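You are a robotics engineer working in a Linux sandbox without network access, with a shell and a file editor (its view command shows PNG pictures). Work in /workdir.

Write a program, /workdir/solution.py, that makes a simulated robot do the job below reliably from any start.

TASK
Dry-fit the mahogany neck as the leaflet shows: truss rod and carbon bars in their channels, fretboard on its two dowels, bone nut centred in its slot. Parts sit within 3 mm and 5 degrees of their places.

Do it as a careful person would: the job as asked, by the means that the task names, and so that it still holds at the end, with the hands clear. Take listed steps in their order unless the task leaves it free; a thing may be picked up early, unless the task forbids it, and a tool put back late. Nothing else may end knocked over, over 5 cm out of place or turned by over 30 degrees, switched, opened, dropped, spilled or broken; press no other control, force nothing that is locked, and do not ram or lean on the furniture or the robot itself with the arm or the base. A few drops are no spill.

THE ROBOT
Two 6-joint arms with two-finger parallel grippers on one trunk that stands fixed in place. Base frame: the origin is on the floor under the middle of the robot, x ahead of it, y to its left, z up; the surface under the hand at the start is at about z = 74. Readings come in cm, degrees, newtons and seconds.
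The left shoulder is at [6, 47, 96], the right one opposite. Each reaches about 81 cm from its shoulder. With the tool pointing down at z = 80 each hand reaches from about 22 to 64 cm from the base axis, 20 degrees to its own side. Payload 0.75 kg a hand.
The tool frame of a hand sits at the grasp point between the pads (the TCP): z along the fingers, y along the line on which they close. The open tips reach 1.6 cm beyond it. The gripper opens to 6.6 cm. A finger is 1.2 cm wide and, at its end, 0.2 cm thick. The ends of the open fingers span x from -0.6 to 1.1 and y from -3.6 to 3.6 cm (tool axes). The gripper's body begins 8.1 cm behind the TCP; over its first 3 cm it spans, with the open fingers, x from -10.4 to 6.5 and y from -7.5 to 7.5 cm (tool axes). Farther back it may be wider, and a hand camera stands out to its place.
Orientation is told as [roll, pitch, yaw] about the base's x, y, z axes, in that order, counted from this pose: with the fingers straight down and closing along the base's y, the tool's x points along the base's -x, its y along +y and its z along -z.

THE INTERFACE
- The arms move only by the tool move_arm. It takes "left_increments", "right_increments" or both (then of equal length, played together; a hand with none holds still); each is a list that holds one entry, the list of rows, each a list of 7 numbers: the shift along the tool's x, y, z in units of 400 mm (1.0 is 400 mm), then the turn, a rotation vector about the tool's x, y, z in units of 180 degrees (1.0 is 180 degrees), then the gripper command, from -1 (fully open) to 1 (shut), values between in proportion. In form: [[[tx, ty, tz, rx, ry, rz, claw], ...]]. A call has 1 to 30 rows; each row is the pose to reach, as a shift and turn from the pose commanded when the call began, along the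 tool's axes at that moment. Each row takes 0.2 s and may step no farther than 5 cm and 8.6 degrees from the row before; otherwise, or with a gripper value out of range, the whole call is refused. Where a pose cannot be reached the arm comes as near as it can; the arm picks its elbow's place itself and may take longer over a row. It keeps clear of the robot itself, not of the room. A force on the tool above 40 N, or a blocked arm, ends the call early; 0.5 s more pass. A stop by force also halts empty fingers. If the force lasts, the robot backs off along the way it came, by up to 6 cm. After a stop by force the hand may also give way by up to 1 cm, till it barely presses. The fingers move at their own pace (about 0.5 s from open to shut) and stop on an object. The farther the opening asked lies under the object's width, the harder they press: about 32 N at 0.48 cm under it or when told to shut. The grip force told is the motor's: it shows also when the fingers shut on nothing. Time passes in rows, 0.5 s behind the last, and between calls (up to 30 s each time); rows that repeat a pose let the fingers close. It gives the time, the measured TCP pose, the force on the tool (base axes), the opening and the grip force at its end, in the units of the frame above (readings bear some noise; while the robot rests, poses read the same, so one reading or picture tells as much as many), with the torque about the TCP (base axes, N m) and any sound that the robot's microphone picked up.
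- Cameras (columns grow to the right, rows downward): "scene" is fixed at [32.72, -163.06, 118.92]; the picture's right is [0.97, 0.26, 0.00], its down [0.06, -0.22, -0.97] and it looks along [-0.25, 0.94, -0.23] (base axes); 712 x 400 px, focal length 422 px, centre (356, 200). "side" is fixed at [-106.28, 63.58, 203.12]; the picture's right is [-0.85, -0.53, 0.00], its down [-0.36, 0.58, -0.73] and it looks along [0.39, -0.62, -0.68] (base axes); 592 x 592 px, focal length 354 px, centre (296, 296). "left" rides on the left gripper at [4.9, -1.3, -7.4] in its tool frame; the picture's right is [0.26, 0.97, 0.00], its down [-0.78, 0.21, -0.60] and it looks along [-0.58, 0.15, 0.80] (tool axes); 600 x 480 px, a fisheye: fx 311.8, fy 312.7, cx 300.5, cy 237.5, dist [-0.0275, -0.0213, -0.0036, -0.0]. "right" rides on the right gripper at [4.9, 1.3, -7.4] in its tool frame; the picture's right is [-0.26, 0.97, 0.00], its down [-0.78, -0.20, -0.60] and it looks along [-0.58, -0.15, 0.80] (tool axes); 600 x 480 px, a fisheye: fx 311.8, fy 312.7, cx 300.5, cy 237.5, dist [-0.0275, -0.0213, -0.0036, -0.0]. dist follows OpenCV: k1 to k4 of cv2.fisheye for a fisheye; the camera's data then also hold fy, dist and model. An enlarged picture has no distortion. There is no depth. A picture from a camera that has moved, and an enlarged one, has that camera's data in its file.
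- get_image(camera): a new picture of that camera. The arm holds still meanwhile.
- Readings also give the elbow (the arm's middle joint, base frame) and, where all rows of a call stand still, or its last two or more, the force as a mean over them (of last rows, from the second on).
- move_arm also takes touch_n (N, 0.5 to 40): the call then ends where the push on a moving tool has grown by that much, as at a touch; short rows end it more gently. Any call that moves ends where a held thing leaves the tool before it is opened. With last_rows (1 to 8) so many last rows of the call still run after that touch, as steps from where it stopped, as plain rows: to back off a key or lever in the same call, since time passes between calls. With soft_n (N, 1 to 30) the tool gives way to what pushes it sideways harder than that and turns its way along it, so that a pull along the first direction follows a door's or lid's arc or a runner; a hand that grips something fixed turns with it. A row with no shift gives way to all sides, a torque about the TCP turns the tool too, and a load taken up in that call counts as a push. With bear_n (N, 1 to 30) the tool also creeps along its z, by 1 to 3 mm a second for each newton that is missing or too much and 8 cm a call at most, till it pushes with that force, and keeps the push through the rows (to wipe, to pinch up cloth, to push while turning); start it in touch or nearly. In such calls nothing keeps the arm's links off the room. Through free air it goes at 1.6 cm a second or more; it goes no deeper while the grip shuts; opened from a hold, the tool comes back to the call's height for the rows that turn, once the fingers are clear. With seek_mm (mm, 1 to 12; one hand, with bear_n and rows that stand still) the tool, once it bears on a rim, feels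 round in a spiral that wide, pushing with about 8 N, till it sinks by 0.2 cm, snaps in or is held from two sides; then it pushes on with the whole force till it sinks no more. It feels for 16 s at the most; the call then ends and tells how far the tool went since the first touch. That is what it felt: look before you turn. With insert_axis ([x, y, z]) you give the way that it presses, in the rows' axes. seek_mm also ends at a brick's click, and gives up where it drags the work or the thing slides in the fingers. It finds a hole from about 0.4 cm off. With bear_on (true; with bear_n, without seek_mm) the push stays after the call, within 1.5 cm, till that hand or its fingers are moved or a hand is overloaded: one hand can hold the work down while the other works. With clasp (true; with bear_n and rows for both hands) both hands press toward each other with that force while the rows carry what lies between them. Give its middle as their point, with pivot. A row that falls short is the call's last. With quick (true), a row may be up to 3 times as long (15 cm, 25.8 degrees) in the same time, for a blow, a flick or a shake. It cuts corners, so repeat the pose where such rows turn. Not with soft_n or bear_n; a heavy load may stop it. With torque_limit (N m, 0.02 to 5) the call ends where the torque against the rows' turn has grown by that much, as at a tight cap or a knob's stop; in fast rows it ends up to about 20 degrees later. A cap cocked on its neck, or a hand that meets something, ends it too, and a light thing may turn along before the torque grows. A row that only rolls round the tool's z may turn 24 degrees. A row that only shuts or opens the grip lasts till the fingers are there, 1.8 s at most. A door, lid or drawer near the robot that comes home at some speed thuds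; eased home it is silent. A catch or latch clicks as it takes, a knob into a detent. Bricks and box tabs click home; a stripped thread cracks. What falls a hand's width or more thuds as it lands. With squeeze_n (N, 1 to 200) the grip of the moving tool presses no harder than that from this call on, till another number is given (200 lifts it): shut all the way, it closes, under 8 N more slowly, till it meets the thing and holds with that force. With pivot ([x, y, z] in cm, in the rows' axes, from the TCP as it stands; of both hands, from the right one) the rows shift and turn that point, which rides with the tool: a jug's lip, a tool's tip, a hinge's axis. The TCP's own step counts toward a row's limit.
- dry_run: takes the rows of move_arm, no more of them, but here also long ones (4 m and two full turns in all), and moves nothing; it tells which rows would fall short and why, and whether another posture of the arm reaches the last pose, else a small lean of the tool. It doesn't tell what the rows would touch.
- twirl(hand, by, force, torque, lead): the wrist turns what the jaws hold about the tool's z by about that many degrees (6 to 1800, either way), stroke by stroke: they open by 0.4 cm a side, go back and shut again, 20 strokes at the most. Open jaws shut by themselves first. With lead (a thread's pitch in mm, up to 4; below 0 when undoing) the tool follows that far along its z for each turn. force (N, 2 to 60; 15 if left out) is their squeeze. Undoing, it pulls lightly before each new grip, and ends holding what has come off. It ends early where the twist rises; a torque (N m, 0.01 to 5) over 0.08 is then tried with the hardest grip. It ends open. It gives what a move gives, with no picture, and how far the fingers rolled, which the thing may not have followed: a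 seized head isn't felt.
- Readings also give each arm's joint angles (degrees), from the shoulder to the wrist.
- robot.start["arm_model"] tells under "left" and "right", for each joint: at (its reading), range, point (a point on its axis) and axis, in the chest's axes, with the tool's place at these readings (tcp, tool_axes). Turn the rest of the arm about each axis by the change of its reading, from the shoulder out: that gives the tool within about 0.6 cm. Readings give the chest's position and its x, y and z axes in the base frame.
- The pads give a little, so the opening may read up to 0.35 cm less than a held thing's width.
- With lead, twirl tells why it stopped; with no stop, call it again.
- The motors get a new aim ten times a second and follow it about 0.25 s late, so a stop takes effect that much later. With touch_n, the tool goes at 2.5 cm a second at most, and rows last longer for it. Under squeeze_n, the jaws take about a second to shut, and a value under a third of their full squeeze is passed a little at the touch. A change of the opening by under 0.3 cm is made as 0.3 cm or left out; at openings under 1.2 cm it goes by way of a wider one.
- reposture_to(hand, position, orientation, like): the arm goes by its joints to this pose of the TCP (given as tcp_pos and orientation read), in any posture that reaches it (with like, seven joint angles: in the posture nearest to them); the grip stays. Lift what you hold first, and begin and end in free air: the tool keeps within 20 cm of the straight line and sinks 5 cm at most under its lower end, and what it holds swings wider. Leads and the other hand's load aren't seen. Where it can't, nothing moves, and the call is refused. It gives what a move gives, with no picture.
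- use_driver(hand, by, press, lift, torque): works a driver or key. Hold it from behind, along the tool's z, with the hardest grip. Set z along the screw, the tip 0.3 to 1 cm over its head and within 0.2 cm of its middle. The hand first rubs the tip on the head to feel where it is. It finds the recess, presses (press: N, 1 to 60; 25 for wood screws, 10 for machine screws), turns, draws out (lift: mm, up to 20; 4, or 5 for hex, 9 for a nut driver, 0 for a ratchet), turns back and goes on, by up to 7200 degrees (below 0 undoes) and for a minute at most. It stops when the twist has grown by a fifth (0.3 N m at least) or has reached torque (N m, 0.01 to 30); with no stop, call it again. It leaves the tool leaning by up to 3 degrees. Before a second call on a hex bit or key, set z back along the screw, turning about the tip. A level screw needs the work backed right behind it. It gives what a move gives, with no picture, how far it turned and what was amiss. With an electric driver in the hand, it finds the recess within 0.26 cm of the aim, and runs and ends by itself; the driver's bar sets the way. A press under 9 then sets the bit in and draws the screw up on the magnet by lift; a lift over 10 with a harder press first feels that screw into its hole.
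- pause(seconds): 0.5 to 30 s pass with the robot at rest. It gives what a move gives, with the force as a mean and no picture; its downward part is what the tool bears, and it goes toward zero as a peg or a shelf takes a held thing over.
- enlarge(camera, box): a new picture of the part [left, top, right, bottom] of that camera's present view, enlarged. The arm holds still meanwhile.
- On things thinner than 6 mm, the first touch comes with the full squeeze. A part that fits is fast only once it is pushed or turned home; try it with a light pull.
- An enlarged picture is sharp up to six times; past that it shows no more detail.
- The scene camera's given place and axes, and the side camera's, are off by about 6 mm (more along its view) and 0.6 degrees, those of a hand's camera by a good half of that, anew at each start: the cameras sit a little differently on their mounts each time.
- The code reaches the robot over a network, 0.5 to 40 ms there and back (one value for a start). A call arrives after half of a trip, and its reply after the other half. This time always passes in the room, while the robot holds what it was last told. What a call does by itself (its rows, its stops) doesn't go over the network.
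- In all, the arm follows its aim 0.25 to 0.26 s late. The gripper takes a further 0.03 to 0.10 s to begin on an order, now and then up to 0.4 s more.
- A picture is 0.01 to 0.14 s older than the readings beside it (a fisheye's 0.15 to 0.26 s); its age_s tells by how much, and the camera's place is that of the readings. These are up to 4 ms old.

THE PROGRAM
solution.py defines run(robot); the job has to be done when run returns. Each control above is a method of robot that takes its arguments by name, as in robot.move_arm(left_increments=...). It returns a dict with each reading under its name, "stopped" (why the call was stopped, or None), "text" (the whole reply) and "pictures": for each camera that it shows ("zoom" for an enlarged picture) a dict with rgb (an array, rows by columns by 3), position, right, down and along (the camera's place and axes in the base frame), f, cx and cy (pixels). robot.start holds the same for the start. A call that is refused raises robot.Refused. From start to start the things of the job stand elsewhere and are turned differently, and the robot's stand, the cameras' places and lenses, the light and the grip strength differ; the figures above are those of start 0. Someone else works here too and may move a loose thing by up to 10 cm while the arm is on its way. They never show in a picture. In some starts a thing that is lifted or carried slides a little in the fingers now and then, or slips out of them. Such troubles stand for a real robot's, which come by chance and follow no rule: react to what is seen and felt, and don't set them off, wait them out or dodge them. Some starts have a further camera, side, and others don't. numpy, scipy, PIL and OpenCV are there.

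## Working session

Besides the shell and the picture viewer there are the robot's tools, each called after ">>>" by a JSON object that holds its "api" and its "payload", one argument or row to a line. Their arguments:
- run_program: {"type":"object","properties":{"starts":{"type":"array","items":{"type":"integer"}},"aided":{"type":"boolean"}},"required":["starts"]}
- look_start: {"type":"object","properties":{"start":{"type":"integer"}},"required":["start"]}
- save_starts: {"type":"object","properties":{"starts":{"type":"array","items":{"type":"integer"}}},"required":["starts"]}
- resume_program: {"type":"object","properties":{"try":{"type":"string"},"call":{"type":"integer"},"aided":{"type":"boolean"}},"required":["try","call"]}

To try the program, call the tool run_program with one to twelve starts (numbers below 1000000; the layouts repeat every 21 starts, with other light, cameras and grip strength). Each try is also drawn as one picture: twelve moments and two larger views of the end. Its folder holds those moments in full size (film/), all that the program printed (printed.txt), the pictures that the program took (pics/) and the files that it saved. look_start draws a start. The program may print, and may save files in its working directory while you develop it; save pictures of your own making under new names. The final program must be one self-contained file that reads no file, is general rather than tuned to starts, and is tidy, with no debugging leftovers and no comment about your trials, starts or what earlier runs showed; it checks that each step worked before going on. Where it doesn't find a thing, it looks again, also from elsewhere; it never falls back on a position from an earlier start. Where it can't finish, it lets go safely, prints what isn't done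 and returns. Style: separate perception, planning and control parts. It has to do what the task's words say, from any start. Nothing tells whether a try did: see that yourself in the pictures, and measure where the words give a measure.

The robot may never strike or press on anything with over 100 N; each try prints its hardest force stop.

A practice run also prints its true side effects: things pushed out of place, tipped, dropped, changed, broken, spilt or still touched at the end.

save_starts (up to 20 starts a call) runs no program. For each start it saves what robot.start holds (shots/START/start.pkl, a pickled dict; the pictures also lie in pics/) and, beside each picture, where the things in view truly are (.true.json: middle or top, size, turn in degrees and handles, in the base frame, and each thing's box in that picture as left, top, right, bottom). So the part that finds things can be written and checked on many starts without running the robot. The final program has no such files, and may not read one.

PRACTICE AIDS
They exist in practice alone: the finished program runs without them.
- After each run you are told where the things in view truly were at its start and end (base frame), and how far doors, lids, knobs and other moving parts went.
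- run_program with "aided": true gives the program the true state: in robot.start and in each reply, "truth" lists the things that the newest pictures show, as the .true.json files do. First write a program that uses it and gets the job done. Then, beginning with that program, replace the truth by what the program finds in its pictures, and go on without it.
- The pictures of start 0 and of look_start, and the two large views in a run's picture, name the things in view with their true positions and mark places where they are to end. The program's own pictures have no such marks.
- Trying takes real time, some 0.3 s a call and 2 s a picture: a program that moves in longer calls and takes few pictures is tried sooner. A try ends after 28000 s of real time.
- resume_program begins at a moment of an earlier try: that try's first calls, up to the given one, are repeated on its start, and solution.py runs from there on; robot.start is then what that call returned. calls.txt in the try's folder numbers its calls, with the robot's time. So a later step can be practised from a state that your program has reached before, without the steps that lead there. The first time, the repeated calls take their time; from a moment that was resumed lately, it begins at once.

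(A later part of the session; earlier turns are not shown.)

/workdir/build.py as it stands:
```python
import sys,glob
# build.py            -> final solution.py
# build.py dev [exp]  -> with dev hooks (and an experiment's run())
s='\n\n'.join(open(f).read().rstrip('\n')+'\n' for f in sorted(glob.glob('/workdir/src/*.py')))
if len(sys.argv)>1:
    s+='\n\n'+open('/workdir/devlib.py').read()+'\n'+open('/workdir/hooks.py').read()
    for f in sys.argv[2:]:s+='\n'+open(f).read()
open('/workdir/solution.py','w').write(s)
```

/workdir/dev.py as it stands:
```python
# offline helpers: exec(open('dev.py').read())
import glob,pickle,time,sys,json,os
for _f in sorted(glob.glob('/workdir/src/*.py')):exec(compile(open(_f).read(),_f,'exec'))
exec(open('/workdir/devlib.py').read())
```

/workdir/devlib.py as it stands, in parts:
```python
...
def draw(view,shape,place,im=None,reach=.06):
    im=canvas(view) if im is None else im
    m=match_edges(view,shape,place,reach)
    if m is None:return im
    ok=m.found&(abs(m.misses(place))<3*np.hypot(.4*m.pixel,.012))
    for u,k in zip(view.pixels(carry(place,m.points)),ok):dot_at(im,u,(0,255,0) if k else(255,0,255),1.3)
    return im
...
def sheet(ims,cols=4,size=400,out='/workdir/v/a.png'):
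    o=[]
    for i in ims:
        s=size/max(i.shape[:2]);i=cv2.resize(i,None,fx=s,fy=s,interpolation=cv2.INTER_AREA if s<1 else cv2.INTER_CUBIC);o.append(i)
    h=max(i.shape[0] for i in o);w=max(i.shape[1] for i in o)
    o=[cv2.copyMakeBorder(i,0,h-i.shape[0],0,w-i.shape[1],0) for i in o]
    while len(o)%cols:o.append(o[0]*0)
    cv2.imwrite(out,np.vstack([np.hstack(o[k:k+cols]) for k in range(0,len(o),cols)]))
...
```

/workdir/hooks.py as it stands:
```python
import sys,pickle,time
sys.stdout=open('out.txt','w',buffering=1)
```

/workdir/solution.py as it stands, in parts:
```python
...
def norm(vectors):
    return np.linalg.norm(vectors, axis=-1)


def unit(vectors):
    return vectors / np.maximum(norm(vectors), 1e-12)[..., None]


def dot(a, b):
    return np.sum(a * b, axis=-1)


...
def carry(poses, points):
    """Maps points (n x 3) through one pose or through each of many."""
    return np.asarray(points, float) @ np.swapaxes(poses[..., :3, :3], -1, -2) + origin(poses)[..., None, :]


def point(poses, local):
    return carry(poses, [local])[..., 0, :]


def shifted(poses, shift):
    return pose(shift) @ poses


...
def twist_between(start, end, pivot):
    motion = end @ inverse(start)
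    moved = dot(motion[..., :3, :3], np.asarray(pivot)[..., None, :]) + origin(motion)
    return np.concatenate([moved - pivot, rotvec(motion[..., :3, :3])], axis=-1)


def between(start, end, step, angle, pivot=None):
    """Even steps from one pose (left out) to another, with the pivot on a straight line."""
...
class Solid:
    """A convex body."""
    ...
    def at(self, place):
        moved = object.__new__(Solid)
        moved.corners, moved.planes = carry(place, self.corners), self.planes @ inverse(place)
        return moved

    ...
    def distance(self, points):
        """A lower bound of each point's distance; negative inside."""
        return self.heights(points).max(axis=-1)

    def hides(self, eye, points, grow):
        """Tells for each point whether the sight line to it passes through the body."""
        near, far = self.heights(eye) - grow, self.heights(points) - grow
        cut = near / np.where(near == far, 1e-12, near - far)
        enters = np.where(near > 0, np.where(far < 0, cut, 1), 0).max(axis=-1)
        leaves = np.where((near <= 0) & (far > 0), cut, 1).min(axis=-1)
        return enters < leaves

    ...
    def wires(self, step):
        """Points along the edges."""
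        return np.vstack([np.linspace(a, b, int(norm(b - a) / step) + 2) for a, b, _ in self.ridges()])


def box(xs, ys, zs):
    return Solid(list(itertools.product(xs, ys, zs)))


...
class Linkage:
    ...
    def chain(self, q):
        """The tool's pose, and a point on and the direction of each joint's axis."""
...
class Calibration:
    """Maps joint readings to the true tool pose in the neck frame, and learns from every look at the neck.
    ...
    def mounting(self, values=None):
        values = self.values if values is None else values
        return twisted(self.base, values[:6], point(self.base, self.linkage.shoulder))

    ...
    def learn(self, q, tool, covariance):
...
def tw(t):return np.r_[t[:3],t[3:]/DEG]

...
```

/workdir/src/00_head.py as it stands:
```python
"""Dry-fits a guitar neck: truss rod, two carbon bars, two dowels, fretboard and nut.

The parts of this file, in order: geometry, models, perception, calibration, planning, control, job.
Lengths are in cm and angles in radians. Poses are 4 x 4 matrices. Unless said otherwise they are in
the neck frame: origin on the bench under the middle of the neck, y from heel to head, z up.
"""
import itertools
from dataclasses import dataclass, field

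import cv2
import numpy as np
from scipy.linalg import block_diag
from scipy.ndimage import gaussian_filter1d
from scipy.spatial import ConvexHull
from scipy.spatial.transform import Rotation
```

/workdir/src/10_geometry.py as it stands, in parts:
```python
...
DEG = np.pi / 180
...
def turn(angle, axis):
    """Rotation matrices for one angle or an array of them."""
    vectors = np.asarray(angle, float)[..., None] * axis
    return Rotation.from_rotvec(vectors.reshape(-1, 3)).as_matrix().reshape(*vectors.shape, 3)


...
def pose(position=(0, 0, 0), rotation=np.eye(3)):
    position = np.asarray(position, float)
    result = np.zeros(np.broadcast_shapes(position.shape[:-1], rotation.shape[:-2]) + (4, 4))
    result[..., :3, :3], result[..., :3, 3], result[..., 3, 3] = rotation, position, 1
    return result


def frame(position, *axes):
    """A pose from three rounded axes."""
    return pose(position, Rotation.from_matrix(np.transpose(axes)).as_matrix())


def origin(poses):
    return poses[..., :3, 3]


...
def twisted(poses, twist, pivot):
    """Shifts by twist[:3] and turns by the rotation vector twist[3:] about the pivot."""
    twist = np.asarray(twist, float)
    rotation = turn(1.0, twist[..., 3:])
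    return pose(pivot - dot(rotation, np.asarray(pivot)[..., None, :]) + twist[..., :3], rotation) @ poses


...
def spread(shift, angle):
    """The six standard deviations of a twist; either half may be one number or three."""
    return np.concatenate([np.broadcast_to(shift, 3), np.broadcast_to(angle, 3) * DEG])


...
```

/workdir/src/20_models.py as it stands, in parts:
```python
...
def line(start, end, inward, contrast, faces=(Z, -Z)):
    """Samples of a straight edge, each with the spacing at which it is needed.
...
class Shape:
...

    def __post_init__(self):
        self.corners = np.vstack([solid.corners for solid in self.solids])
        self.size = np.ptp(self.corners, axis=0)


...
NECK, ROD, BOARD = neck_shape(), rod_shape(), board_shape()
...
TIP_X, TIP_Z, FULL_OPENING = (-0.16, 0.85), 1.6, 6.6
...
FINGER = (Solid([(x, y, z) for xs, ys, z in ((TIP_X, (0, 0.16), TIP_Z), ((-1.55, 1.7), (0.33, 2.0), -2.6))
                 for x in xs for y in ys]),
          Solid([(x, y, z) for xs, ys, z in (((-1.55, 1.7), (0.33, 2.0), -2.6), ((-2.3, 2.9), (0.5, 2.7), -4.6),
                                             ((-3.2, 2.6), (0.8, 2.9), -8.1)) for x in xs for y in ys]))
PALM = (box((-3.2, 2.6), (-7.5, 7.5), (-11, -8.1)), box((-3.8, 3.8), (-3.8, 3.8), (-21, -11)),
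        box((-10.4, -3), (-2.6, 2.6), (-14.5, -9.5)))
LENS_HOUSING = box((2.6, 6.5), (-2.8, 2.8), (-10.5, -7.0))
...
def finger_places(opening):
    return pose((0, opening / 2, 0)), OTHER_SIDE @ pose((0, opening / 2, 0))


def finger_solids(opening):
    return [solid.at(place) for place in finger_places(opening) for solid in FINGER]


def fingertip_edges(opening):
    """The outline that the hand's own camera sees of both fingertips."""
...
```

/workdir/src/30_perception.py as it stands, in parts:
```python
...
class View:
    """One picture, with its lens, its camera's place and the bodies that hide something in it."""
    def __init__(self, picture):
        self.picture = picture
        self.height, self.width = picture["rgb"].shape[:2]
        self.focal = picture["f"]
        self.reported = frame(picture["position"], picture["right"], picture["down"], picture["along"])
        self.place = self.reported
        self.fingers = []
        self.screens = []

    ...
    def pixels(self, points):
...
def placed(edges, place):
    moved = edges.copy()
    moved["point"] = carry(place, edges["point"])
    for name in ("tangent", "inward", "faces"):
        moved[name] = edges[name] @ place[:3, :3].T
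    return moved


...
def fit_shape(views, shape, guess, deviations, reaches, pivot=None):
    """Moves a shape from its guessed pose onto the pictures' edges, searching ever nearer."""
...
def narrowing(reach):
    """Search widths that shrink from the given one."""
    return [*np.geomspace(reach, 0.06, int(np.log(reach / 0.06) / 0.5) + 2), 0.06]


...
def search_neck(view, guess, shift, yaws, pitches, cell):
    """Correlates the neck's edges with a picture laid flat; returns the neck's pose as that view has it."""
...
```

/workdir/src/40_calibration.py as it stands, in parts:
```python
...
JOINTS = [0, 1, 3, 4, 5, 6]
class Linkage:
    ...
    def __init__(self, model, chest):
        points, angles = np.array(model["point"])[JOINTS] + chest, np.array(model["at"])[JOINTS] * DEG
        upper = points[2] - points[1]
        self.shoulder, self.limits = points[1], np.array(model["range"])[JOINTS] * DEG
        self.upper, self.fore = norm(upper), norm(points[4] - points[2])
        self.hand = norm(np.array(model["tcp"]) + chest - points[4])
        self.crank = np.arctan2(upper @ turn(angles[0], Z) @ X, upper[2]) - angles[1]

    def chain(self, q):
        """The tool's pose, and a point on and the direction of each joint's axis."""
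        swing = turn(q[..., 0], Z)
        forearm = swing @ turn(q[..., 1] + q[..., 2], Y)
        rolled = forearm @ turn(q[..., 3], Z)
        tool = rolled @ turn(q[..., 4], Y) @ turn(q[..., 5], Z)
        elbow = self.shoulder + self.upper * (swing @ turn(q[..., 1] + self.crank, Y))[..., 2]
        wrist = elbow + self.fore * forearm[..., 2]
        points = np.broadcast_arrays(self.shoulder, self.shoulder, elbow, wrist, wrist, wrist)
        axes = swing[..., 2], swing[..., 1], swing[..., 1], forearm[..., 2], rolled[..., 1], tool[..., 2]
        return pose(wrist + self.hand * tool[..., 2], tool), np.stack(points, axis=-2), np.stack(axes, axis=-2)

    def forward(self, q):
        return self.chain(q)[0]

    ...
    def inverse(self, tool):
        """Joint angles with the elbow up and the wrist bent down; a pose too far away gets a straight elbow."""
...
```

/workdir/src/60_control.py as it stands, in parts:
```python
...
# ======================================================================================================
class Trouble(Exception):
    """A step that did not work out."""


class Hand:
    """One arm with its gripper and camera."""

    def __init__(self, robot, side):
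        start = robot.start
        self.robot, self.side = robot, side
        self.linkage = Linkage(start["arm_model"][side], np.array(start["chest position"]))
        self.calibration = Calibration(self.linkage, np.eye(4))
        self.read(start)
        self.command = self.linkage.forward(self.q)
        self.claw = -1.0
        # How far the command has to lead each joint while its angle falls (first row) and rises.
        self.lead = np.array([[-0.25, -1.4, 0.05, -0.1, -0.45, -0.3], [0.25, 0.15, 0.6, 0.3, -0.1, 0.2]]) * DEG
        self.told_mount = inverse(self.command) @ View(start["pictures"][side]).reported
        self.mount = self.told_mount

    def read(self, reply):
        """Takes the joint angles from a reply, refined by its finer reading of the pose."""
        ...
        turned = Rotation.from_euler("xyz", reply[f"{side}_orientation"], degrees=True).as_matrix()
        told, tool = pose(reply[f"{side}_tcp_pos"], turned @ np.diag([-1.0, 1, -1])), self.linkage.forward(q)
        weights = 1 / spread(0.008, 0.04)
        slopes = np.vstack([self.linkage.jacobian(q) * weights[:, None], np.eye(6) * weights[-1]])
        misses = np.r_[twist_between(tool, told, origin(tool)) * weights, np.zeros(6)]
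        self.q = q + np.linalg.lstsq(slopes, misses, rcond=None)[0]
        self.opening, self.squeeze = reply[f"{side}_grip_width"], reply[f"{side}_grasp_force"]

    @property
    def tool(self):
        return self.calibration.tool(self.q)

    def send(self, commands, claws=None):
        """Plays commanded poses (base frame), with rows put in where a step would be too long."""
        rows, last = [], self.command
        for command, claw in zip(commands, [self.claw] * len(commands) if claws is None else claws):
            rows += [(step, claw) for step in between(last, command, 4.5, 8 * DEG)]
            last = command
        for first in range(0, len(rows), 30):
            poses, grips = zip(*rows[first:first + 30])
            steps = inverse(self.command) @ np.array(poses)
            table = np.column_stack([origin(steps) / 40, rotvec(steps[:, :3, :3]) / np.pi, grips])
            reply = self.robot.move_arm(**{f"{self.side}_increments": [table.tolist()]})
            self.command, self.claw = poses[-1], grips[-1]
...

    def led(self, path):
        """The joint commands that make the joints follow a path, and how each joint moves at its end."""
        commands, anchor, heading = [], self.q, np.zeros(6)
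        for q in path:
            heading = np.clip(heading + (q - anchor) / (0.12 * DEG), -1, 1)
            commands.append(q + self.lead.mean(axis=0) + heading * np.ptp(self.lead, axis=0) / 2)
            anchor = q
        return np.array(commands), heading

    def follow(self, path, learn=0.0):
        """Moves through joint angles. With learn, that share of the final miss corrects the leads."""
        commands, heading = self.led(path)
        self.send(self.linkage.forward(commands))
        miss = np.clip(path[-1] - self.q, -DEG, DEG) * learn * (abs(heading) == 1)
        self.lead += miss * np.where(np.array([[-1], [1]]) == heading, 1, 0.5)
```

```bash
cd /workdir; cat > exp/e9.py <<'E'
def run(robot):
    h=Hand(robot,'right');L=h.linkage;R0=np.diag([-1.,1,-1]);rng=np.random.default_rng(0)
    G=pose([48,-24,86],turn(10*DEG,X)@turn(np.pi/2,Z)@R0);q=L.inverse(G)
    def home(tag):
        h.send([L.forward(q-3*DEG)]*2+[L.forward(q-DEG),G,G]);a=(q-h.q)/DEG
        h.send([L.forward(q+3*DEG)]*2+[L.forward(q+DEG),G,G]);b=(q-h.q)/DEG
        print(tag,'bias',(a+b)/2,'fric',(a-b)/2)
    for i in range(4):home('base')
    for k in range(3):
        for i in range(30):h.send([twisted(G,rng.normal(size=6)*spread(.3,.6),origin(G))])
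        home('small')
    for k in range(3):
        for i in range(30):h.send([twisted(G,rng.normal(size=6)*spread(.3,0),origin(G))])
        home('trans')
    for k in range(3):
        for i in range(10):h.send([twisted(G,rng.normal(size=6)*spread((3,3,1),(5,5,30)),origin(G))])
        home('big')
    for k in range(3):
        for i in range(10):h.send([G],[[-1,1,.5][i%3]])
        home('grip')
    print(robot.dry_run(right_increments=[[[0,0,0,0,0,0,-1]]])['text'])
E
python3 build.py dev exp/e9.py
```

```text
(no output)
```

>>> {"api": "run_program", "payload": {
  "starts": [1]
}}

```text
start 1: the program ran to its end; ended at 283 s after 273 calls; force stops 0; side effects: none; picture: runs/013_start1/film.png
truly, at the start (base frame, cm): blue truss rod middle [44.2, -4.9, 75.8], turned -94.0 degrees; carbon bar middle [35.9, -4.2, 75.7], turned -94.0 degrees; carbon bar middle [40.1, -4.5, 75.7], turned -94.0 degrees; dotted fretboard middle [64.9, 6.5, 75.7], turned -92.0 degrees; black dowel middle [31.3, 26.9, 74.9], turned 118.0 degrees; black dowel middle [29.8, 5.8, 74.9], turned -135.0 degrees; bone top nut middle [60.1, 15.7, 74.6], turned -104.0 degrees; rod rest middle [40.1, -4.5, 74.8], turned -94.0 degrees; dowel block middle [39.5, 29.0, 75.0], turned -90.0 degrees; mahogany neck middle [53.0, 4.6, 76.0], turned -90.0 degrees; gold speed knob middle [37.7, -37.3, 76.5], turned 90.0 degrees; gold speed knob middle [43.5, -37.3, 76.5], turned 90.0 degrees
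truly, at the end (base frame, cm): blue truss rod middle [44.2, -4.9, 75.8], turned -94.0 degrees; carbon bar middle [35.9, -4.2, 75.7], turned -94.0 degrees; carbon bar middle [40.1, -4.5, 75.7], turned -94.0 degrees; dotted fretboard middle [64.9, 6.5, 75.7], turned -92.0 degrees; bone top nut middle [60.1, 15.7, 74.6], turned -104.0 degrees; thumbwheel post middle [49.3, -37.5, 76.5], turned 90.0 degrees; gold speed knob middle [43.5, -37.3, 76.5], turned 90.0 degrees; tailpiece stud middle [54.5, -37.5, 76.3], turned 90.0 degrees; gold speed knob middle [37.7, -37.3, 76.5], turned 90.0 degrees; thumbwheel post middle [49.3, -42.5, 76.5], turned 90.0 degrees; cream switch tip middle [43.5, -42.5, 77.0], turned 90.0 degrees; hardware board middle [50.5, -42.5, 75.4], turned -90.0 degrees; tailpiece stud middle [54.5, -42.5, 76.3], turned 90.0 degrees; gold speed knob middle [37.7, -42.5, 76.5], turned 90.0 degrees; brass-saddled bridge middle [59.3, -42.5, 76.4], turned 0.0 degrees; rod rest middle [40.1, -4.5, 74.8], turned -94.0 degrees
```

```bash
cd /workdir; cat runs/013*/out.txt
```

```text
base bias [-0.024 -0.368 -0.155 -0.759 -0.235  0.244] fric [0.167 0.719 0.291 0.174 0.348 0.302]
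base bias [ 0.032 -0.473  0.044 -0.93  -0.213  0.558] fric [0.04  0.665 0.601 0.212 0.06  0.156]
base bias [-0.15  -0.208 -0.432 -0.881 -0.041  0.424] fric [ 0.283  0.788  0.529  0.251 -0.057  0.212]
base bias [-0.011 -0.334 -0.05  -0.657 -0.231  0.363] fric [ 0.196  0.573  0.738  0.269 -0.07   0.167]
small bias [ 0.241 -0.446 -0.16  -0.96  -0.033  0.758] fric [0.248 0.899 0.019 0.065 0.447 0.452]
small bias [ 0.093 -0.448  0.017 -0.835 -0.312  0.514] fric [0.111 0.625 0.685 0.195 0.019 0.093]
small bias [ 0.159 -0.702  0.003 -0.954 -0.03   0.428] fric [0.349 0.629 0.402 0.251 0.057 0.293]
trans bias [ 0.111 -0.501  0.008 -0.901 -0.109  0.646] fric [0.118 0.762 0.377 0.226 0.107 0.201]
trans bias [ 0.144 -0.509  0.115 -0.693 -0.253  0.376] fric [ 0.219  0.672  0.862  0.243 -0.369  0.141]
trans bias [-0.057 -0.25  -0.586 -0.801  0.274  0.243] fric [0.207 0.808 0.393 0.289 0.038 0.199]
big bias [ 0.039 -0.489  0.163 -0.676 -0.301  0.413] fric [0.2   0.648 0.575 0.262 0.017 0.302]
big bias [-0.136 -0.581  0.118 -0.791 -0.141  0.168] fric [0.245 0.718 0.568 0.167 0.03  0.442]
big bias [-0.01  -0.49  -0.112 -0.823 -0.057  0.376] fric [0.352 0.764 0.473 0.294 0.015 0.441]
grip bias [ 0.012 -0.702  0.121 -0.868 -0.132  0.42 ] fric [ 0.307  0.737  0.525  0.169 -0.04   0.523]
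grip bias [ 0.143 -0.468  0.022 -0.773 -0.29   0.523] fric [0.082 0.681 0.371 0.256 0.388 0.185]
grip bias [ 0.233 -0.446 -0.107 -0.843 -0.254  0.67 ] fric [0.199 0.76  0.49  0.189 0.015 0.268]
every row is in reach
```

```bash
cd /workdir/src
python3 - <<'E'
s=open('60_control.py').read()
a=s.index('class Trouble');b=s.index('class Hand')
s=s[:a]+s[b:]
s=s.replace('''    """One arm with its gripper and camera."""
''','''    """One arm with its gripper and camera."""
    PLAY = np.array([0.22, 0.75, 0.4, 0.2, 0.12, 0.25]) * DEG
''')
s=s.replace('''        # How far the command has to lead each joint while its angle falls (first row) and rises.
        self.lead = np.array([[-0.25, -1.4, 0.05, -0.1, -0.45, -0.3], [0.25, 0.15, 0.6, 0.3, -0.1, 0.2]]) * DEG
''','''        self.bias = np.array([0, -0.55, 0.2, 0, -0.2, 0]) * DEG
        self.held = None
''')
s=s[:s.index('    def led(')]+'''    def follow(self, path, free=True):
        """Moves through joint readings, leading each joint by its sag and its friction."""
        commands, last, heading = [], self.q, np.zeros(6)
        for q in path:
            heading = np.clip(heading + (q - last) / (0.15 * DEG), -1, 1)
            commands.append(q + self.bias + heading * self.PLAY)
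            last = q
        self.send(self.linkage.forward(np.array(commands)))
        if free:
            self.bias += np.clip(path[-1] - self.q, -DEG, DEG) * 0.7

    def glide(self, goal, step=1.5, pivot=None, free=True):
        """Moves the tool in a straight line."""
        self.follow(self.calibration.joints(between(self.tool, goal, step, 4 * DEG, pivot)), free)

    def rest(self):
        self.send([self.command] * 2)

    def grip(self, opening):
        claw = float(np.clip(1 - 2 * opening / FULL_OPENING, -1, 1))
        if claw != self.claw:
            self.send([self.command] * 4, [claw] * 4)

    def picture(self, box=None):
        """A view, placed by the calibration; with a box, an enlarged one."""
        reply = self.robot.enlarge(camera=self.side, box=box) if box else self.robot.get_image(camera=self.side)
        view = View(reply["pictures"]["zoom" if box else self.side])
        view.q = self.linkage.inverse(view.reported @ inverse(self.told_mount))
        view.fingers = [solid.at(inverse(self.mount)) for solid in finger_solids(self.opening)]
        self.put(view)
        return view

    def put(self, view):
        view.place = self.calibration.tool(view.q) @ self.mount

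    def zoom(self, wide, spot, radius):
        """Enlarges the part of the wide view that shows so many cm around a spot."""
        half = float(np.clip(radius * wide.focal / norm(spot - wide.eye), 50, 150))
        centre = np.clip(wide.pixels(spot), half, (wide.width - half, wide.height - half))
        return self.picture([*map(float, centre - half), *map(float, centre + half)])
'''
open('60_control.py','w').write(s)
s=open('00_head.py').read()
s+='''

class Trouble(Exception):
    """A step that did not work out."""
'''
open('00_head.py','w').write(s)
s=open('30_perception.py').read()
s=s.replace('''        self.place = self.reported
''','''        self.place = self.reported
        self.q = None
''')
open('30_perception.py','w').write(s)
E
cat > 50_planning.py <<'E'
# ======================================================================================================
# Planning: postures, clearances, routes, viewpoints and grasps
# ======================================================================================================
BENCH = box((-100, 100), (-100, 100), (-5, 0))
FINGER_POINTS = np.vstack([FINGER[0].wires(0.3), FINGER[1].wires(1.2)])
PALM_POINTS = np.vstack([solid.wires(2.0) for solid in (*PALM, LENS_HOUSING)])


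def strain(q):
    """How awkward postures are: about 0 if easy, infinite if out of range or near a singularity."""
    q = q / DEG
    margins = np.stack([100 - abs(q[..., 0]), 68.2 - q[..., 1], q[..., 1] + 40, q[..., 2] - 24, 155 - q[..., 2],
                        120 - abs(q[..., 3]), q[..., 4] - 16, 118 - q[..., 4], 165 - abs(q[..., 5])], axis=-1)
    return np.where(margins.min(axis=-1) > 0, np.exp(-np.maximum(margins, 0) / 6).sum(axis=-1), np.inf)


def gripper_solids(tool, opening):
    return [solid.at(tool) for solid in (*finger_solids(opening), *PALM, LENS_HOUSING)]


def finger_points(opening):
    return np.vstack([carry(place, FINGER_POINTS) for place in finger_places(opening)])


def clearance(points, solids):
    """The least distance from the points to the solids, as far as it is under 3 cm."""
    points = points.reshape(-1, 3)
    low, high = points.min(axis=0) - 3, points.max(axis=0) + 3
    near = (s for s in solids if np.all(s.corners.max(axis=0) > low) and np.all(s.corners.min(axis=0) < high))
    return min((solid.distance(points).min() for solid in near), default=3.0)


def arm_balls(linkage, q):
    """Balls that enclose an arm: centres in the base frame, and radii."""
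    tool, joints, _ = linkage.chain(q)
    links = [joints[..., a, :] * (1 - t) + joints[..., a + 1, :] * t for a in (1, 2) for t in (0.25, 0.5, 0.75, 1)]
    hand = carry(tool, [(0, 0, -15), (0, 4.5, -9.5), (0, -4.5, -9.5), (-7.5, 0, -12), (4, 0, -9), (0, 0, -3)])
    return np.concatenate([np.stack(links, axis=-2), hand], axis=-2), np.r_[[4.5] * 8, 5, 4.5, 4.5, 4, 3.5, 5.5]


def arm_gap(hand, q, other, other_q):
    (mine, radii), (theirs, _) = arm_balls(hand.linkage, q), arm_balls(other.linkage, other_q)
    return (norm(mine[..., None, :] - theirs) - radii[:, None] - radii).min(axis=(-1, -2))


def home_posture(hand):
    return hand.linkage.inverse(pose((26, 0.85 * hand.linkage.shoulder[1], 100), turn(np.pi, Y)))


def joint_steps(start, end):
    count = int(np.ceil(np.max(abs(end - start) / (np.array([3, 3, 4, 6, 6, 7]) * DEG)))) + 1
    return np.linspace(start, end, count + 1)[1:]


def plan_route(hand, goal, solids, other):
    """Joint readings that lead up, across and down to a tool pose, as low as is safe; None if there are none."""
    start, joints = hand.tool, hand.calibration.joints
    load = np.vstack([solid.wires(1.5) for solid in hand.held.shape.solids]) if hand.held else np.zeros((0, 3))
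    body = np.vstack([finger_points(hand.opening)[::3], PALM_POINTS, carry(hand.held.hold if hand.held else np.eye(4), load)])
    slight = norm(twist_between(start, goal, origin(start))[3:]) < 50 * DEG
    for height in (0, 5.5, 7, 9, 12, 16):
        top, over = (shifted(end, Z * max(0, height - carry(end, body)[:, 2].min())) for end in (start, goal))
        if slight:
            across = joints(between(top, over, 3, 6 * DEG))
        else:
            across = joint_steps(joints(top), joints(over))
        if not np.isfinite(strain(across)).all():
            across = joint_steps(joints(top), joints(over))
        if clearance(carry(hand.calibration.tool(across), body), [BENCH, *solids]) < 1.8:
            continue
        path = np.vstack([joints(between(start, top, 1.2, DEG)), across, joints(between(over, goal, 1.2, DEG))])
        gaps = arm_gap(hand, path, other, other.q)
        if np.isfinite(strain(path[len(path) // 2:])).all() and gaps.min() > min(3.0, gaps[0] - 0.5):
            return path
    return None


def sight_information(eye, shape, place, screens):
    """What a sharp picture from this eye would tell about a shape's pose."""
    edges = placed(shape.edges[shape.edges["spacing"] > 0.03 * shape.size.max()], place)
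    facing = dot(edges["faces"], (edges["point"] - eye)[:, None]) < 0
    edges = edges[facing[:, 0] != facing[:, 1]]
    for solid in screens:
        edges = edges[~solid.hides(eye, edges["point"], -0.05)]
    sight = edges["point"] - eye
    across = np.cross(unit(sight), edges["tangent"])
    slopes = np.hstack([across, np.cross(edges["point"] - origin(place), across)]) / (0.003 * norm(sight))[:, None]
    return slopes.T @ slopes


def viewpoints(hand, spot, solids, other, other_postures):
    """Safe tool poses that show a spot clear of the fingers: (eye, tool pose, effort) for each eye."""
    sights = np.array([turn(around * DEG, Z) @ turn(-up * DEG, Y) @ X
                       for up in (28, 40, 54, 70, 84) for around in range(0, 360, 24 if up < 60 else 60)])
    eyes = np.vstack([spot + distance * sights for distance in (20, 27, 36, 47)])
    ahead = unit(spot - eyes)
    level = unit(np.cross(ahead, Z))
    upright = np.stack([np.cross(level, ahead), level, ahead], axis=-1)
    rotations = upright[:, None] @ turn(np.arange(8) * np.pi / 4, Z) @ turn(14 * DEG, Y)
    tools = pose(eyes[:, None] - rotations @ origin(hand.mount), rotations)
    q = hand.calibration.joints(tools, rounds=0)
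    effort = 2 * strain(q) + 0.15 * norm(q - hand.q) + 0.3 * abs(q[..., 3])
    for other_q in other_postures:
        effort[arm_gap(hand, q, other, other_q) < 6] = np.inf
    body, found = np.vstack([finger_points(FULL_OPENING)[::12], PALM_POINTS[::3]]), []
    for eye, choices, efforts in zip(eyes, tools, effort):
        tool = choices[efforts.argmin()]
        points = carry(tool, body)
        if efforts.min() < 3 and points[:, 2].min() > 9 and clearance(points, solids) > 2.9:
            found.append((eye, tool, efforts.min()))
    return found
E
cat > 70_job.py <<'E'
# ======================================================================================================
# The job
# ======================================================================================================
class Workshop:
    """The two hands and what is known of the things on the bench."""

    def __init__(self, robot):
        self.hands = [Hand(robot, "right"), Hand(robot, "left")]
        self.parts = []
        self.fixtures = [Solid([(x + z / 4, y, z) for x in (22, 60) for y in (-70, 50) for z in (0, 28)]),
                         box((-30, 30), (-90, -37.5), (0, 6))]

    def other(self, hand):
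        return self.hands[hand is self.hands[0]]

    def solids(self, *without):
        parts = [solid.at(part.place) for part in self.parts if part.place is not None and part not in without
                 for solid in part.shape.solids]
        return ([] if NECK in without else NECK.solids) + self.fixtures + parts

    def screen(self, hand, views, *without):
        other = self.other(hand)
        for view in views:
            view.screens = self.solids(*without) + gripper_solids(other.tool, other.opening)

    def park(self, hand):
        hand.follow(joint_steps(hand.q, home_posture(hand)))

    def go(self, hand, goal):
        other = self.other(hand)
        route = plan_route(hand, goal, self.solids(hand.held), other)
        if route is None and not other.held:
            self.park(other)
            route = plan_route(hand, goal, self.solids(hand.held), other)
        if route is None:
            raise Trouble(f"no way for the {hand.side} hand")
        hand.follow(route)

    def look(self, hand, spots=()):
        """Takes a wide picture and enlargements of (spot, radius), and learns the hand's pose from the neck."""
        wide = hand.picture()
        views = [wide] + [hand.zoom(wide, np.array(spot, float), radius) for spot, radius in spots
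                          if unit(spot - wide.eye) @ wide.place[:3, 2] > 0.6]
        self.screen(hand, views, NECK)
        tool, doubt = hand.calibration.tool(wide.q), hand.calibration.doubt(wide.q)
        error = np.sqrt(np.trace(doubt[:3, :3]) + np.trace(doubt[3:, 3:]) * wide.eye[2] ** 2)
        fit = fit_shape(views, NECK, np.eye(4), 4 * doubt, narrowing(0.3), origin(tool))
        if error > 0.45 or fit.support < 0.55:
            guess = search_neck(wide, np.eye(4), 2 + min(2 * error, 4), np.arange(-4, 4.1, 1), (-3, 0, 3), 0.15)
            second = fit_shape(views, NECK, guess, 4 * doubt + np.diag(spread(0.5, 1) ** 2), narrowing(0.5), origin(tool))
            fit = max(fit, second, key=lambda fit: fit.support)
        self.note("look", hand, views, fit, error)
        if fit.support > 0.5 and fit.count > 80:
            measured = fit.information - np.linalg.inv(4 * doubt) if error <= 0.45 else fit.information
            hand.calibration.learn(wide.q, inverse(fit.place) @ tool, np.linalg.inv(fit.information))
            for view in views:
                view.place = inverse(fit.place) @ view.place
        return views

    def note(self, *what):
        pass

    def find_neck(self, hand):
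        """Ties the hand's camera to its fingertips, and the arm to the neck."""
        side = np.sign(hand.linkage.shoulder[1])
        for x, y, lean in ((36, 12, 8), (42, 18, 15), (32, 4, 0), (38, 28, 10)):
            tool = pose((x, side * y - 6, 98), turn(np.pi - lean * DEG, Y))
            hand.follow(joint_steps(hand.q, hand.linkage.inverse(tool)))
            hand.rest()
            wide = hand.picture()
            tips = [hand.zoom(wide, point(hand.tool, (0.3, y, 1.0)), 1.7) for y in (-3.3, 3.3)]
            for view in tips:
                view.place, view.fingers = hand.told_mount, []
            fingers = fit_shape(tips, Shape([], fingertip_edges(hand.opening)), np.eye(4), spread(0.4, 0.4),
                                narrowing(0.9), origin(hand.told_mount))
            if fingers.support < 0.8:
                continue
            hand.mount = inverse(fingers.place) @ hand.told_mount
            wide = hand.picture()
            fits = []
            for heading in (0, np.pi):
                guess = search_neck(wide, pose((53, -10, 74), turn(heading, Z)), 24, np.arange(-15, 15.1, 1.5), (-3, 0, 3), 0.3)
                guess = search_neck(wide, guess, 2, np.arange(-2, 2.1, 0.5), (-2, -1, 0, 1, 2), 0.15)
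                fits.append(fit_shape([wide], NECK, guess, spread(1.5, 3), narrowing(0.6), wide.eye))
                if fits[-1].support > 0.7:
                    break
            fit = max(fits, key=lambda fit: fit.support)
            self.note("first", hand, [wide], fit, fingers.support)
            if fit.support > 0.55 and fit.count > 150:
                heading = np.arctan2(fit.place[1, 0], fit.place[0, 0])
                base = inverse(pose((*origin(fit.place)[:2], 74), turn(heading, Z)))
                seen = inverse(fit.place) @ hand.tool
                hand.calibration = Calibration(hand.linkage, base)
                hand.calibration.learn(wide.q, seen, np.diag(spread(0.15, 0.3) ** 2))
                return
        raise Trouble("the neck was not found")

    def survey(self):
        """Pictures of the whole bench, each place from several sides."""
        views = []
        for hand in self.hands:
            other = self.other(hand)
            self.park(other)
            if not hand.calibration.tools:
                self.find_neck(hand)
            shoulders = [point(h.calibration.mounting(), h.linkage.shoulder) for h in (hand,)]
            side = np.sign(shoulders[0][1])
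            for x, y in ((-8, -6), (-14, 10), (-12, 26), (6, 26), (8, 8), (8, -8)):
                spot = np.array([x, side * y, 0.0])
                options = viewpoints(hand, spot, self.solids(), other, [other.q])
                _, tool, _ = min(options, key=lambda o: o[2] + abs(norm(o[0] - spot) - 30) / 8 - 4 * unit(o[0] - spot)[2])
                self.go(hand, tool)
                hand.rest()
                across = hand.tool[:3, 1] * (1, 1, 0)
                views += self.look(hand, [(spot + 9 * across, 12), (spot - 9 * across, 12)])
        return views


def run(robot):
    shop = Workshop(robot)
    shop.survey()
E
python3 - <<'E'
s=open('20_models.py').read()
s=s.replace('''    def __post_init__(self):
        self.corners = np.vstack([solid.corners for solid in self.solids])
        self.size = np.ptp(self.corners, axis=0)
''','''    @property
    def corners(self):
        return np.vstack([solid.corners for solid in self.solids])

    @property
    def size(self):
        return np.ptp(self.corners, axis=0)
''')
open('20_models.py','w').write(s)
E
cd ..; cat > hooks.py <<'E'
import sys,pickle,time,os
sys.stdout=open('out.txt','w',buffering=1)
T0=time.time();os.makedirs('dbg',exist_ok=True);NOTE=[0]
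def _note(self,kind,hand,views,fit,*more):
    NOTE[0]+=1;t=tw(twist_between(np.eye(4),fit.place,origin(hand.tool)))
    print(f'[{NOTE[0]:3d} {time.time()-T0:4.0f}s] {kind} {hand.side} sup {fit.support:.2f} n {fit.count} d',t,np.round(more,2),'at',origin(hand.tool).round(0))
Workshop.note=_note
E
cat > exp/e10.py <<'E'
def run(robot):
    shop=Workshop(robot);V=shop.survey()
    pickle.dump(dict(views=[vars(v)|dict(screens=[],fingers=[f.corners for f in v.fingers]) for v in V],
        cal=[{k:v for k,v in vars(h.calibration).items() if k!='linkage'} for h in shop.hands],mounts=[h.mount for h in shop.hands],
        start={k:v for k,v in robot.start.items()}),open('survey.pkl','wb'))
    for h in shop.hands:print(h.calibration.values[:3],h.calibration.values[3:12]/DEG,h.calibration.values[12:16]/DEG*40,tw(h.calibration.values[16:]))
E
python3 build.py dev exp/e10.py
```

```text
(no output)
```

>>> {"api": "run_program", "payload": {
  "starts": [5]
}}

```text
start 5: the program crashed; ended at 1 s after 1 calls; force stops 0; side effects: none; picture: runs/014_start5/film.png
truly, at the start (base frame, cm): blue truss rod middle [49.9, -21.6, 75.8], turned -93.0 degrees; carbon bar middle [41.5, -21.2, 75.7], turned -93.0 degrees; carbon bar middle [45.7, -21.4, 75.7], turned -93.0 degrees; dotted fretboard middle [69.5, -21.9, 75.7], turned -90.0 degrees; black dowel middle [37.0, 18.0, 74.9], turned 50.0 degrees; black dowel middle [52.6, 5.7, 74.9], turned 41.0 degrees; bone top nut middle [47.7, -10.7, 75.5], turned -96.0 degrees; dowel block middle [44.5, 9.0, 75.0], turned -90.0 degrees; rod rest middle [45.7, -21.4, 74.8], turned -93.0 degrees; mahogany neck middle [58.0, -15.4, 76.0], turned -90.0 degrees; brown pickup box lid flap middle [54.5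, 31.2, 74.1], turned to 0.0 degrees (shut 90.0, open 0.0)
truly, at the end (base frame, cm): blue truss rod middle [49.9, -21.6, 75.8], turned -93.0 degrees; carbon bar middle [41.5, -21.2, 75.7], turned -93.0 degrees; carbon bar middle [45.7, -21.4, 75.7], turned -93.0 degrees; dotted fretboard middle [69.5, -21.9, 75.7], turned -90.0 degrees; black dowel middle [37.0, 18.0, 74.9], turned 50.0 degrees; black dowel middle [52.6, 5.7, 74.9], turned 41.0 degrees; bone top nut middle [47.7, -10.7, 75.5], turned -96.0 degrees; dowel block middle [44.5, 9.0, 75.0], turned -90.0 degrees; rod rest middle [45.7, -21.4, 74.8], turned -93.0 degrees; mahogany neck middle [58.0, -15.4, 76.0], turned -90.0 degrees; brown pickup box lid flap middle [54.5, 31.2, 74.1], turned to 0.0 degrees (shut 90.0, open 0.0)
truly, parts that move: brown pickup box lid flap turns from 90 (shut) to 0 (open) degrees: 0 at the start, 0 to 0 on the way, 0 at the end
Traceback (most recent call last):
  File "solution.py", line 1028, in run
    shop=Workshop(robot);V=shop.survey()
                           ~~~~~~~~~~~^^
  File "solution.py", line 970, in survey
    self.park(other)
    ~~~~~~~~~^^^^^^^
  File "solution.py", line 894, in park
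    hand.follow(joint_steps(hand.q, home_posture(hand)))
    ~~~~~~~~~~~^^^^^^^^^^^^^^^^^^^^^^^^^^^^^^^^^^^^^^^^^
  File "solution.py", line 833, in follow
    self.send(self.linkage.forward(np.array(commands)))
    ~~~~~~~~~^^^^^^^^^^^^^^^^^^^^^^^^^^^^^^^^^^^^^^^^^^
  File "solution.py", line 824, in send
    raise Trouble(f"the {self.side} arm stopped: {reply['stopped'] or 'out of reach'}")
<run_path>.Trouble: the left arm stopped: out of reach
```

```bash
cd /workdir; cat runs/014*/out.txt
```

```text
(no output)
```

```bash
cd /workdir; wc -l src/* | tail -9; cat runs/014*/calls.txt; cat > /tmp/a.py <<'E'
exec(open('dev.py').read())
class R:pass
for s in range(21):
    R.start=pickle.load(open(f'shots/{s}/start.pkl','rb'))
    h=Hand(R,'left');r=Hand(R,'right');print(s,(h.q/DEG).round(0),origin(h.tool).round(0),(r.q/DEG).round(0),origin(r.tool).round(0),arm_gap(h,h.q,r,r.q).round(1))
print(home_posture(h)/DEG,home_posture(r)/DEG);print(R.start['arm_model']['left'])
E
python3 /tmp/a.py
```

```text
   19 src/00_head.py
  143 src/10_geometry.py
  172 src/20_models.py
  196 src/30_perception.py
  120 src/40_calibration.py
  111 src/50_planning.py
   92 src/60_control.py
  121 src/70_job.py
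  974 total
1 1.4 s move_arm
0 [ -4.  -8.  87. -51. 126.  23.] [ -4.  35. 101.] [19.  2. 89.  0. 90. 18.] [ 41. -35. 105.] 67.0
1 [  4. -36. 119. -23. 120.  25.] [  8.  40. 106.] [62. 26. 57.  0. 98. 62.] [ 28.  -5. 104.] 33.5
2 [ 14. -27.  87. -47. 142.  34.] [-5. 35. 99.] [39. -1. 88.  0. 94. 38.] [ 33. -25. 108.] 55.8
3 [ -2.  -5.  87. -57. 125.  26.] [-4. 34. 99.] [23. -0. 99.  0. 83. 23.] [ 38. -33. 102.] 63.6
4 [ 11. -34. 100. -37. 137.  33.] [ -3.  37. 101.] [36.  8. 94.  0. 79. 36.] [ 37. -24.  99.] 56.5
5 [ -5.  -9.  84. -50. 129.  21.] [ -4.  36. 103.] [39.  1. 84. -0. 96. 39.] [ 34. -24. 109.] 54.5
6 [ -5. -22. 118. -21. 103.  18.] [ 17.  39. 104.] [52. 16. 73. -0. 91. 52.] [ 33. -13. 103.] 39.2
7 [ -5. -17. 101. -37. 122.  22.] [  1.  37. 102.] [33.  9. 81. -0. 90. 32.] [ 40. -25. 104.] 56.4
8 [ -6. -13. 103. -43. 117.  24.] [-1. 36. 99.] [50.  6. 84.  0. 91. 50.] [ 31. -17. 105.] 45.8
9 [ -6. -11. 103. -46. 115.  26.] [-1. 35. 97.] [25.  8. 90.  0. 83. 25.] [ 42. -30. 100.] 61.6
10 [ -6. -15. 105. -40. 117.  24.] [ 0. 36. 99.] [39.  2. 83.  0. 96. 39.] [ 34. -24. 108.] 53.5
11 [ -3.  -6.  90. -54. 123.  26.] [-4. 34. 98.] [ 21.  -4. 105.   0.  81.  21.] [ 37. -35. 101.] 64.6
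12 [ -3.  -6.  89. -55. 123.  26.] [-4. 34. 98.] [ 20.  -1. 102.  -0.  79.  20.] [ 38. -35. 100.] 65.1
13 [ -4. -21. 112. -34. 116.  24.] [  3.  37. 100.] [39.  1. 89. -0. 91. 39.] [ 34. -24. 106.] 52.9
14 [ -5. -10.  92. -49. 124.  23.] [ -3.  35. 100.] [34.  0. 84.  0. 97. 33.] [ 36. -27. 109.] 57.8
15 [  8.   1.  69. -68. 134.  28.] [ -6.  32. 100.] [12. -0. 91. -0. 91. 12.] [ 41. -40. 106.] 71.3
16 [ -1.  -4.  84. -58. 126.  26.] [-4. 33. 99.] [38. -2. 88.  0. 95. 38.] [ 33. -26. 108.] 55.6
17 [  3.  -2.  76. -64. 131.  27.] [ -5.  33. 100.] [39.  2. 93. -0. 87. 39.] [ 34. -24. 104.] 54.1
18 [ 12. -31.  92. -40. 140.  32.] [ -4.  36. 102.] [33. -1. 93. -0. 89. 33.] [ 36. -28. 105.] 59.3
19 [ -6. -13.  96. -43. 123.  22.] [ -1.  36. 101.] [38. -2. 90. -0. 93. 38.] [ 33. -26. 107.] 54.6
20 [ -5.  -8.  96. -50. 119.  26.] [-3. 34. 98.] [19.  1. 93.  0. 87. 19.] [ 40. -35. 104.] 65.9
[-19.423  42.753  57.7     0.     79.547 -19.423] [ 19.43  -26.985 127.43   -0.     79.554  19.43 ]
{'at': [56.05, 36.23, 0.0, 55.41, 0.0, 89.84, 55.69], 'range': [[-175.0, 175.0], [-104.0, 70.0], [0.0, 0.0], [2.0, 178.0], [-175.0, 175.0], [-105.0, 126.0], [-175.0, 175.0]], 'point': [[6.0, 47.0, -4.8], [6.0, 47.0, 0.0], [6.0, 47.0, 0.0], [18.58, 28.31, 20.68], [29.75, 11.72, 20.11], [35.33, 3.43, 19.82], [35.18, 3.65, 9.35]], 'axis': [[0.0, 0.0, -1.0], [0.8295, 0.5585, 0.0], [0.0, 0.0, 0.0], [0.8295, 0.5585, 0.0], [-0.5582, 0.8292, 0.0285], [0.8295, 0.5585, -0.0001], [0.0144, -0.0213, 0.9997]], 'slides': [False, False, False, False, False, False, False], 'tcp': [35.05, 3.86, -0.14], 'tool_axes': [[-0.9999, 0.0054, 0.0137], [0.0057, 0.9998, 0.0212], [-0.0136, 0.0213, -0.9997]]}
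```

```bash
cd /workdir; python3 - <<'E'
s=open('src/40_calibration.py').read()
a=s.index('        points, angles = np.array(model');b=s.index('    def chain')
s=s[:a]+'''        points, axes = np.array(model["point"])[JOINTS] + chest, np.array(model["axis"])[JOINTS]
        tool = frame(np.array(model["tcp"]) + chest, *model["tool_axes"])
        self.shoulder, self.crank = points[1], 0.0
        self.upper, self.fore, self.hand = norm(np.diff([*points[[1, 2, 4]], origin(tool)], axis=0))
        q = self.inverse(tool)
        self.signs = np.sign(dot(self.chain(q)[2], axes))
        self.crank = q[1] - self.signs[1] * model["at"][1] * DEG

'''+s[b:]
open('src/40_calibration.py','w').write(s)
s=open('src/60_control.py').read()
s=s.replace('''[JOINTS] * DEG
        turned''','''[JOINTS] * DEG * self.linkage.signs
        turned''')
open('src/60_control.py','w').write(s)
E
python3 /tmp/a.py | tail -5 | cut -c1-200; python3 build.py dev exp/e10.py
```

```text
18 [-61.  24.  54.   0. 103. -61.] [ 28.   6. 107.] [33. -1. 93. -0. 89. 33.] [ 36. -28. 105.] 16.9
19 [-55.  31.  55.  -0.  95. -55.] [ 35.   6. 101.] [38. -2. 90. -0. 93. 38.] [ 33. -26. 107.] 14.5
20 [-56.  36.  55.   0.  90. -56.] [35.  4. 96.] [19.  1. 93.  0. 87. 19.] [ 40. -35. 104.] 22.1
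[-19.423 -26.966 127.419   0.     79.547 -19.423] [ 19.43  -26.984 127.43   -0.     79.554  19.43 ]
{'at': [56.05, 36.23, 0.0, 55.41, 0.0, 89.84, 55.69], 'range': [[-175.0, 175.0], [-104.0, 70.0], [0.0, 0.0], [2.0, 178.0], [-175.0, 175.0], [-105.0, 126.0], [-175.0, 175.0]], 'point': [[6.0, 47.0, -4.
```

>>> {"api": "run_program", "payload": {
  "starts": [5]
}}

```text
start 5: the program ran to its end; ended at 68 s after 79 calls; force stops 0; side effects: none; picture: runs/015_start5/film.png
truly, at the start (base frame, cm): blue truss rod middle [49.9, -21.6, 75.8], turned -93.0 degrees; carbon bar middle [41.5, -21.2, 75.7], turned -93.0 degrees; carbon bar middle [45.7, -21.4, 75.7], turned -93.0 degrees; dotted fretboard middle [69.5, -21.9, 75.7], turned -90.0 degrees; black dowel middle [37.0, 18.0, 74.9], turned 50.0 degrees; black dowel middle [52.6, 5.7, 74.9], turned 41.0 degrees; bone top nut middle [47.7, -10.7, 75.5], turned -96.0 degrees; dowel block middle [44.5, 9.0, 75.0], turned -90.0 degrees; rod rest middle [45.7, -21.4, 74.8], turned -93.0 degrees; mahogany neck middle [58.0, -15.4, 76.0], turned -90.0 degrees; brown pickup box lid flap middle [54.5, 31.2, 74.1], turned to 0.0 degrees (shut 90.0, open 0.0)
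truly, at the end (base frame, cm): blue truss rod middle [49.9, -21.6, 75.8], turned -93.0 degrees; carbon bar middle [41.5, -21.2, 75.7], turned -93.0 degrees; carbon bar middle [45.7, -21.4, 75.7], turned -93.0 degrees; dotted fretboard middle [69.5, -21.9, 75.7], turned -90.0 degrees; bone top nut middle [47.7, -10.7, 75.5], turned -96.0 degrees; mahogany neck middle [58.0, -15.4, 76.0], turned -90.0 degrees; rod rest middle [45.7, -21.4, 74.8], turned -93.0 degrees; dowel block middle [44.5, 9.0, 75.0], turned -90.0 degrees; fretboard rest middle [69.5, -21.9, 74.7], turned -90.0 degrees; gold speed knob middle [42.7, -57.3, 76.5], turned 90.0 degrees; gold speed knob middle [42.7, -62.5, 76.5], turned 90.0 degrees; gold speed knob middle [48.5, -57.3, 76.5], turned 90.0 degrees; neck leaflet middle [86.4, -16.6, 87.3], turned -95.0 degrees; cream switch tip middle [48.5, -62.5, 77.0], turned 90.0 degrees; gold speed knob middle [42.7, -67.7, 76.5], turned 90.0 degrees; thumbwheel post middle [54.3, -57.5, 76.5], turned 90.0 degrees
truly, parts that move: brown pickup box lid flap turns from 90 (shut) to 0 (open) degrees: 0 at the start, 0 to 0 on the way, 0 at the end; brown pickup box right lid wing turns from 90 (shut) to 0 (open) degrees: 0 at the start, 0 to 0 on the way, 0 at the end; brown pickup box right back ear turns from 90 (shut) to 0 (open) degrees: 0 at the start, 0 to 0 on the way, 0 at the end; brown pickup box right side turns from 90 (shut) to 0 (open) degrees: 0 at the start, 0 to 0 on the way, 0 at the end; brown pickup box lid turns from 90 (shut) to 0 (open) degrees: 0 at the start, 0 to 0 on the way, 0 at the end; brown pickup box back wall turns from 90 (shut) to 0 (open) degrees: -0 at the start, -0 to -0 on the way, -0 at the end; brown pickup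 box left lid wing turns from 90 (shut) to 0 (open) degrees: 0 at the start, 0 to 0 on the way, 0 at the end
```

```bash
cd /workdir; cat runs/015*/out.txt
```

```text
[  1    7s] first right sup 0.87 n 191 d [59.581 -9.068 73.154 -1.623  0.512  3.51 ] [0.95] at [ 36. -18.  98.]
[  2   11s] look right sup 0.87 n 400 d [ 0.392 -2.388  0.808 -0.108 -0.402 -0.009] [0.88] at [-11.   3.  18.]
[  3   15s] look right sup 0.99 n 290 d [ 0.874 -1.36   0.053  1.768 -0.031  0.699] [0.42] at [-17. -11.  19.]
[  4   18s] look right sup 0.79 n 213 d [ 0.134 -0.004  0.044  0.24  -0.022  0.053] [0.38] at [-14. -26.  19.]
[  5   21s] look right sup 0.78 n 749 d [ 0.159 -0.126  0.114  0.345 -0.559  0.217] [0.32] at [  1. -27.  18.]
[  6   24s] look right sup 0.83 n 878 d [ 0.06  -0.047  0.163  0.152 -0.158  0.057] [0.25] at [  5. -11.  18.]
[  7   27s] look right sup 0.83 n 638 d [-0.054 -0.126 -0.097  0.025 -0.004 -0.063] [0.23] at [ 1.  5. 17.]
[  8   38s] first left sup 0.95 n 190 d [ 59.141 -17.006  72.607   0.552   0.95   -1.203] [1.] at [42. 12. 98.]
[  9   42s] look left sup 0.88 n 715 d [ 0.618  0.226  0.236 -0.164 -0.898 -0.079] [1.23] at [-16.   3.  14.]
[ 10   45s] look left sup 0.97 n 273 d [-0.063 -0.13   0.089 -0.098  0.278  0.064] [0.41] at [-15.  15.  18.]
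[ 11   48s] look left sup 1.00 n 154 d [-0.065 -0.049  0.047 -0.009  0.045  0.006] [0.29] at [-12.  28.  19.]
[ 12   52s] look left sup 0.92 n 245 d [-0.147 -0.113 -0.07   0.02  -0.305  0.084] [0.27] at [-2. 28. 17.]
[ 13   55s] look left sup 0.95 n 689 d [-0.089  0.046  0.014 -0.116 -0.031  0.058] [0.22] at [-3. 13. 14.]
[ 14   58s] look left sup 0.99 n 1122 d [-0.001 -0.048 -0.065  0.048  0.084 -0.047] [0.21] at [-8.  7. 17.]
[ 1.973 -1.258 -0.285] [ 0.506  0.792  3.711  0.365 -2.673  0.885 -0.939 -1.025  4.516] [ 0.863  0.204 -1.267  0.141] [ 0.15  -0.169  0.028 -0.113  0.195  0.016]
[0.046 1.371 0.275] [ 0.314  0.07  -1.244 -0.119  0.171 -0.549  0.579 -0.692 -1.761] [ 0.083 -0.043 -0.183 -0.367] [ 0.016 -0.051  0.045  0.016 -0.067 -0.006]
```

```bash
cd /workdir; cat >> devlib.py <<'E'
def load_survey(d):
    S=pickle.load(open(glob.glob(f'/workdir/runs/{d}*/survey.pkl')[0],'rb'));V=[]
    for e in S['views']:
        v=View(e['picture']);vars(v).update(e);v.fingers=[Solid(c) for c in e['fingers']];V.append(v)
    return S,V
E
cat > /tmp/a.py <<'E'
exec(open('dev.py').read())
S,V=load_survey('015')
first=[cv2.imread(f) for f in sorted(glob.glob('runs/015*/pics/*_right.png'))[2:3]]
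sheet(first+[draw(v,NECK,np.eye(4)) for v in V[::3]][:11],4,480)
E
python3 /tmp/a.py
```

```text
(no output)
```

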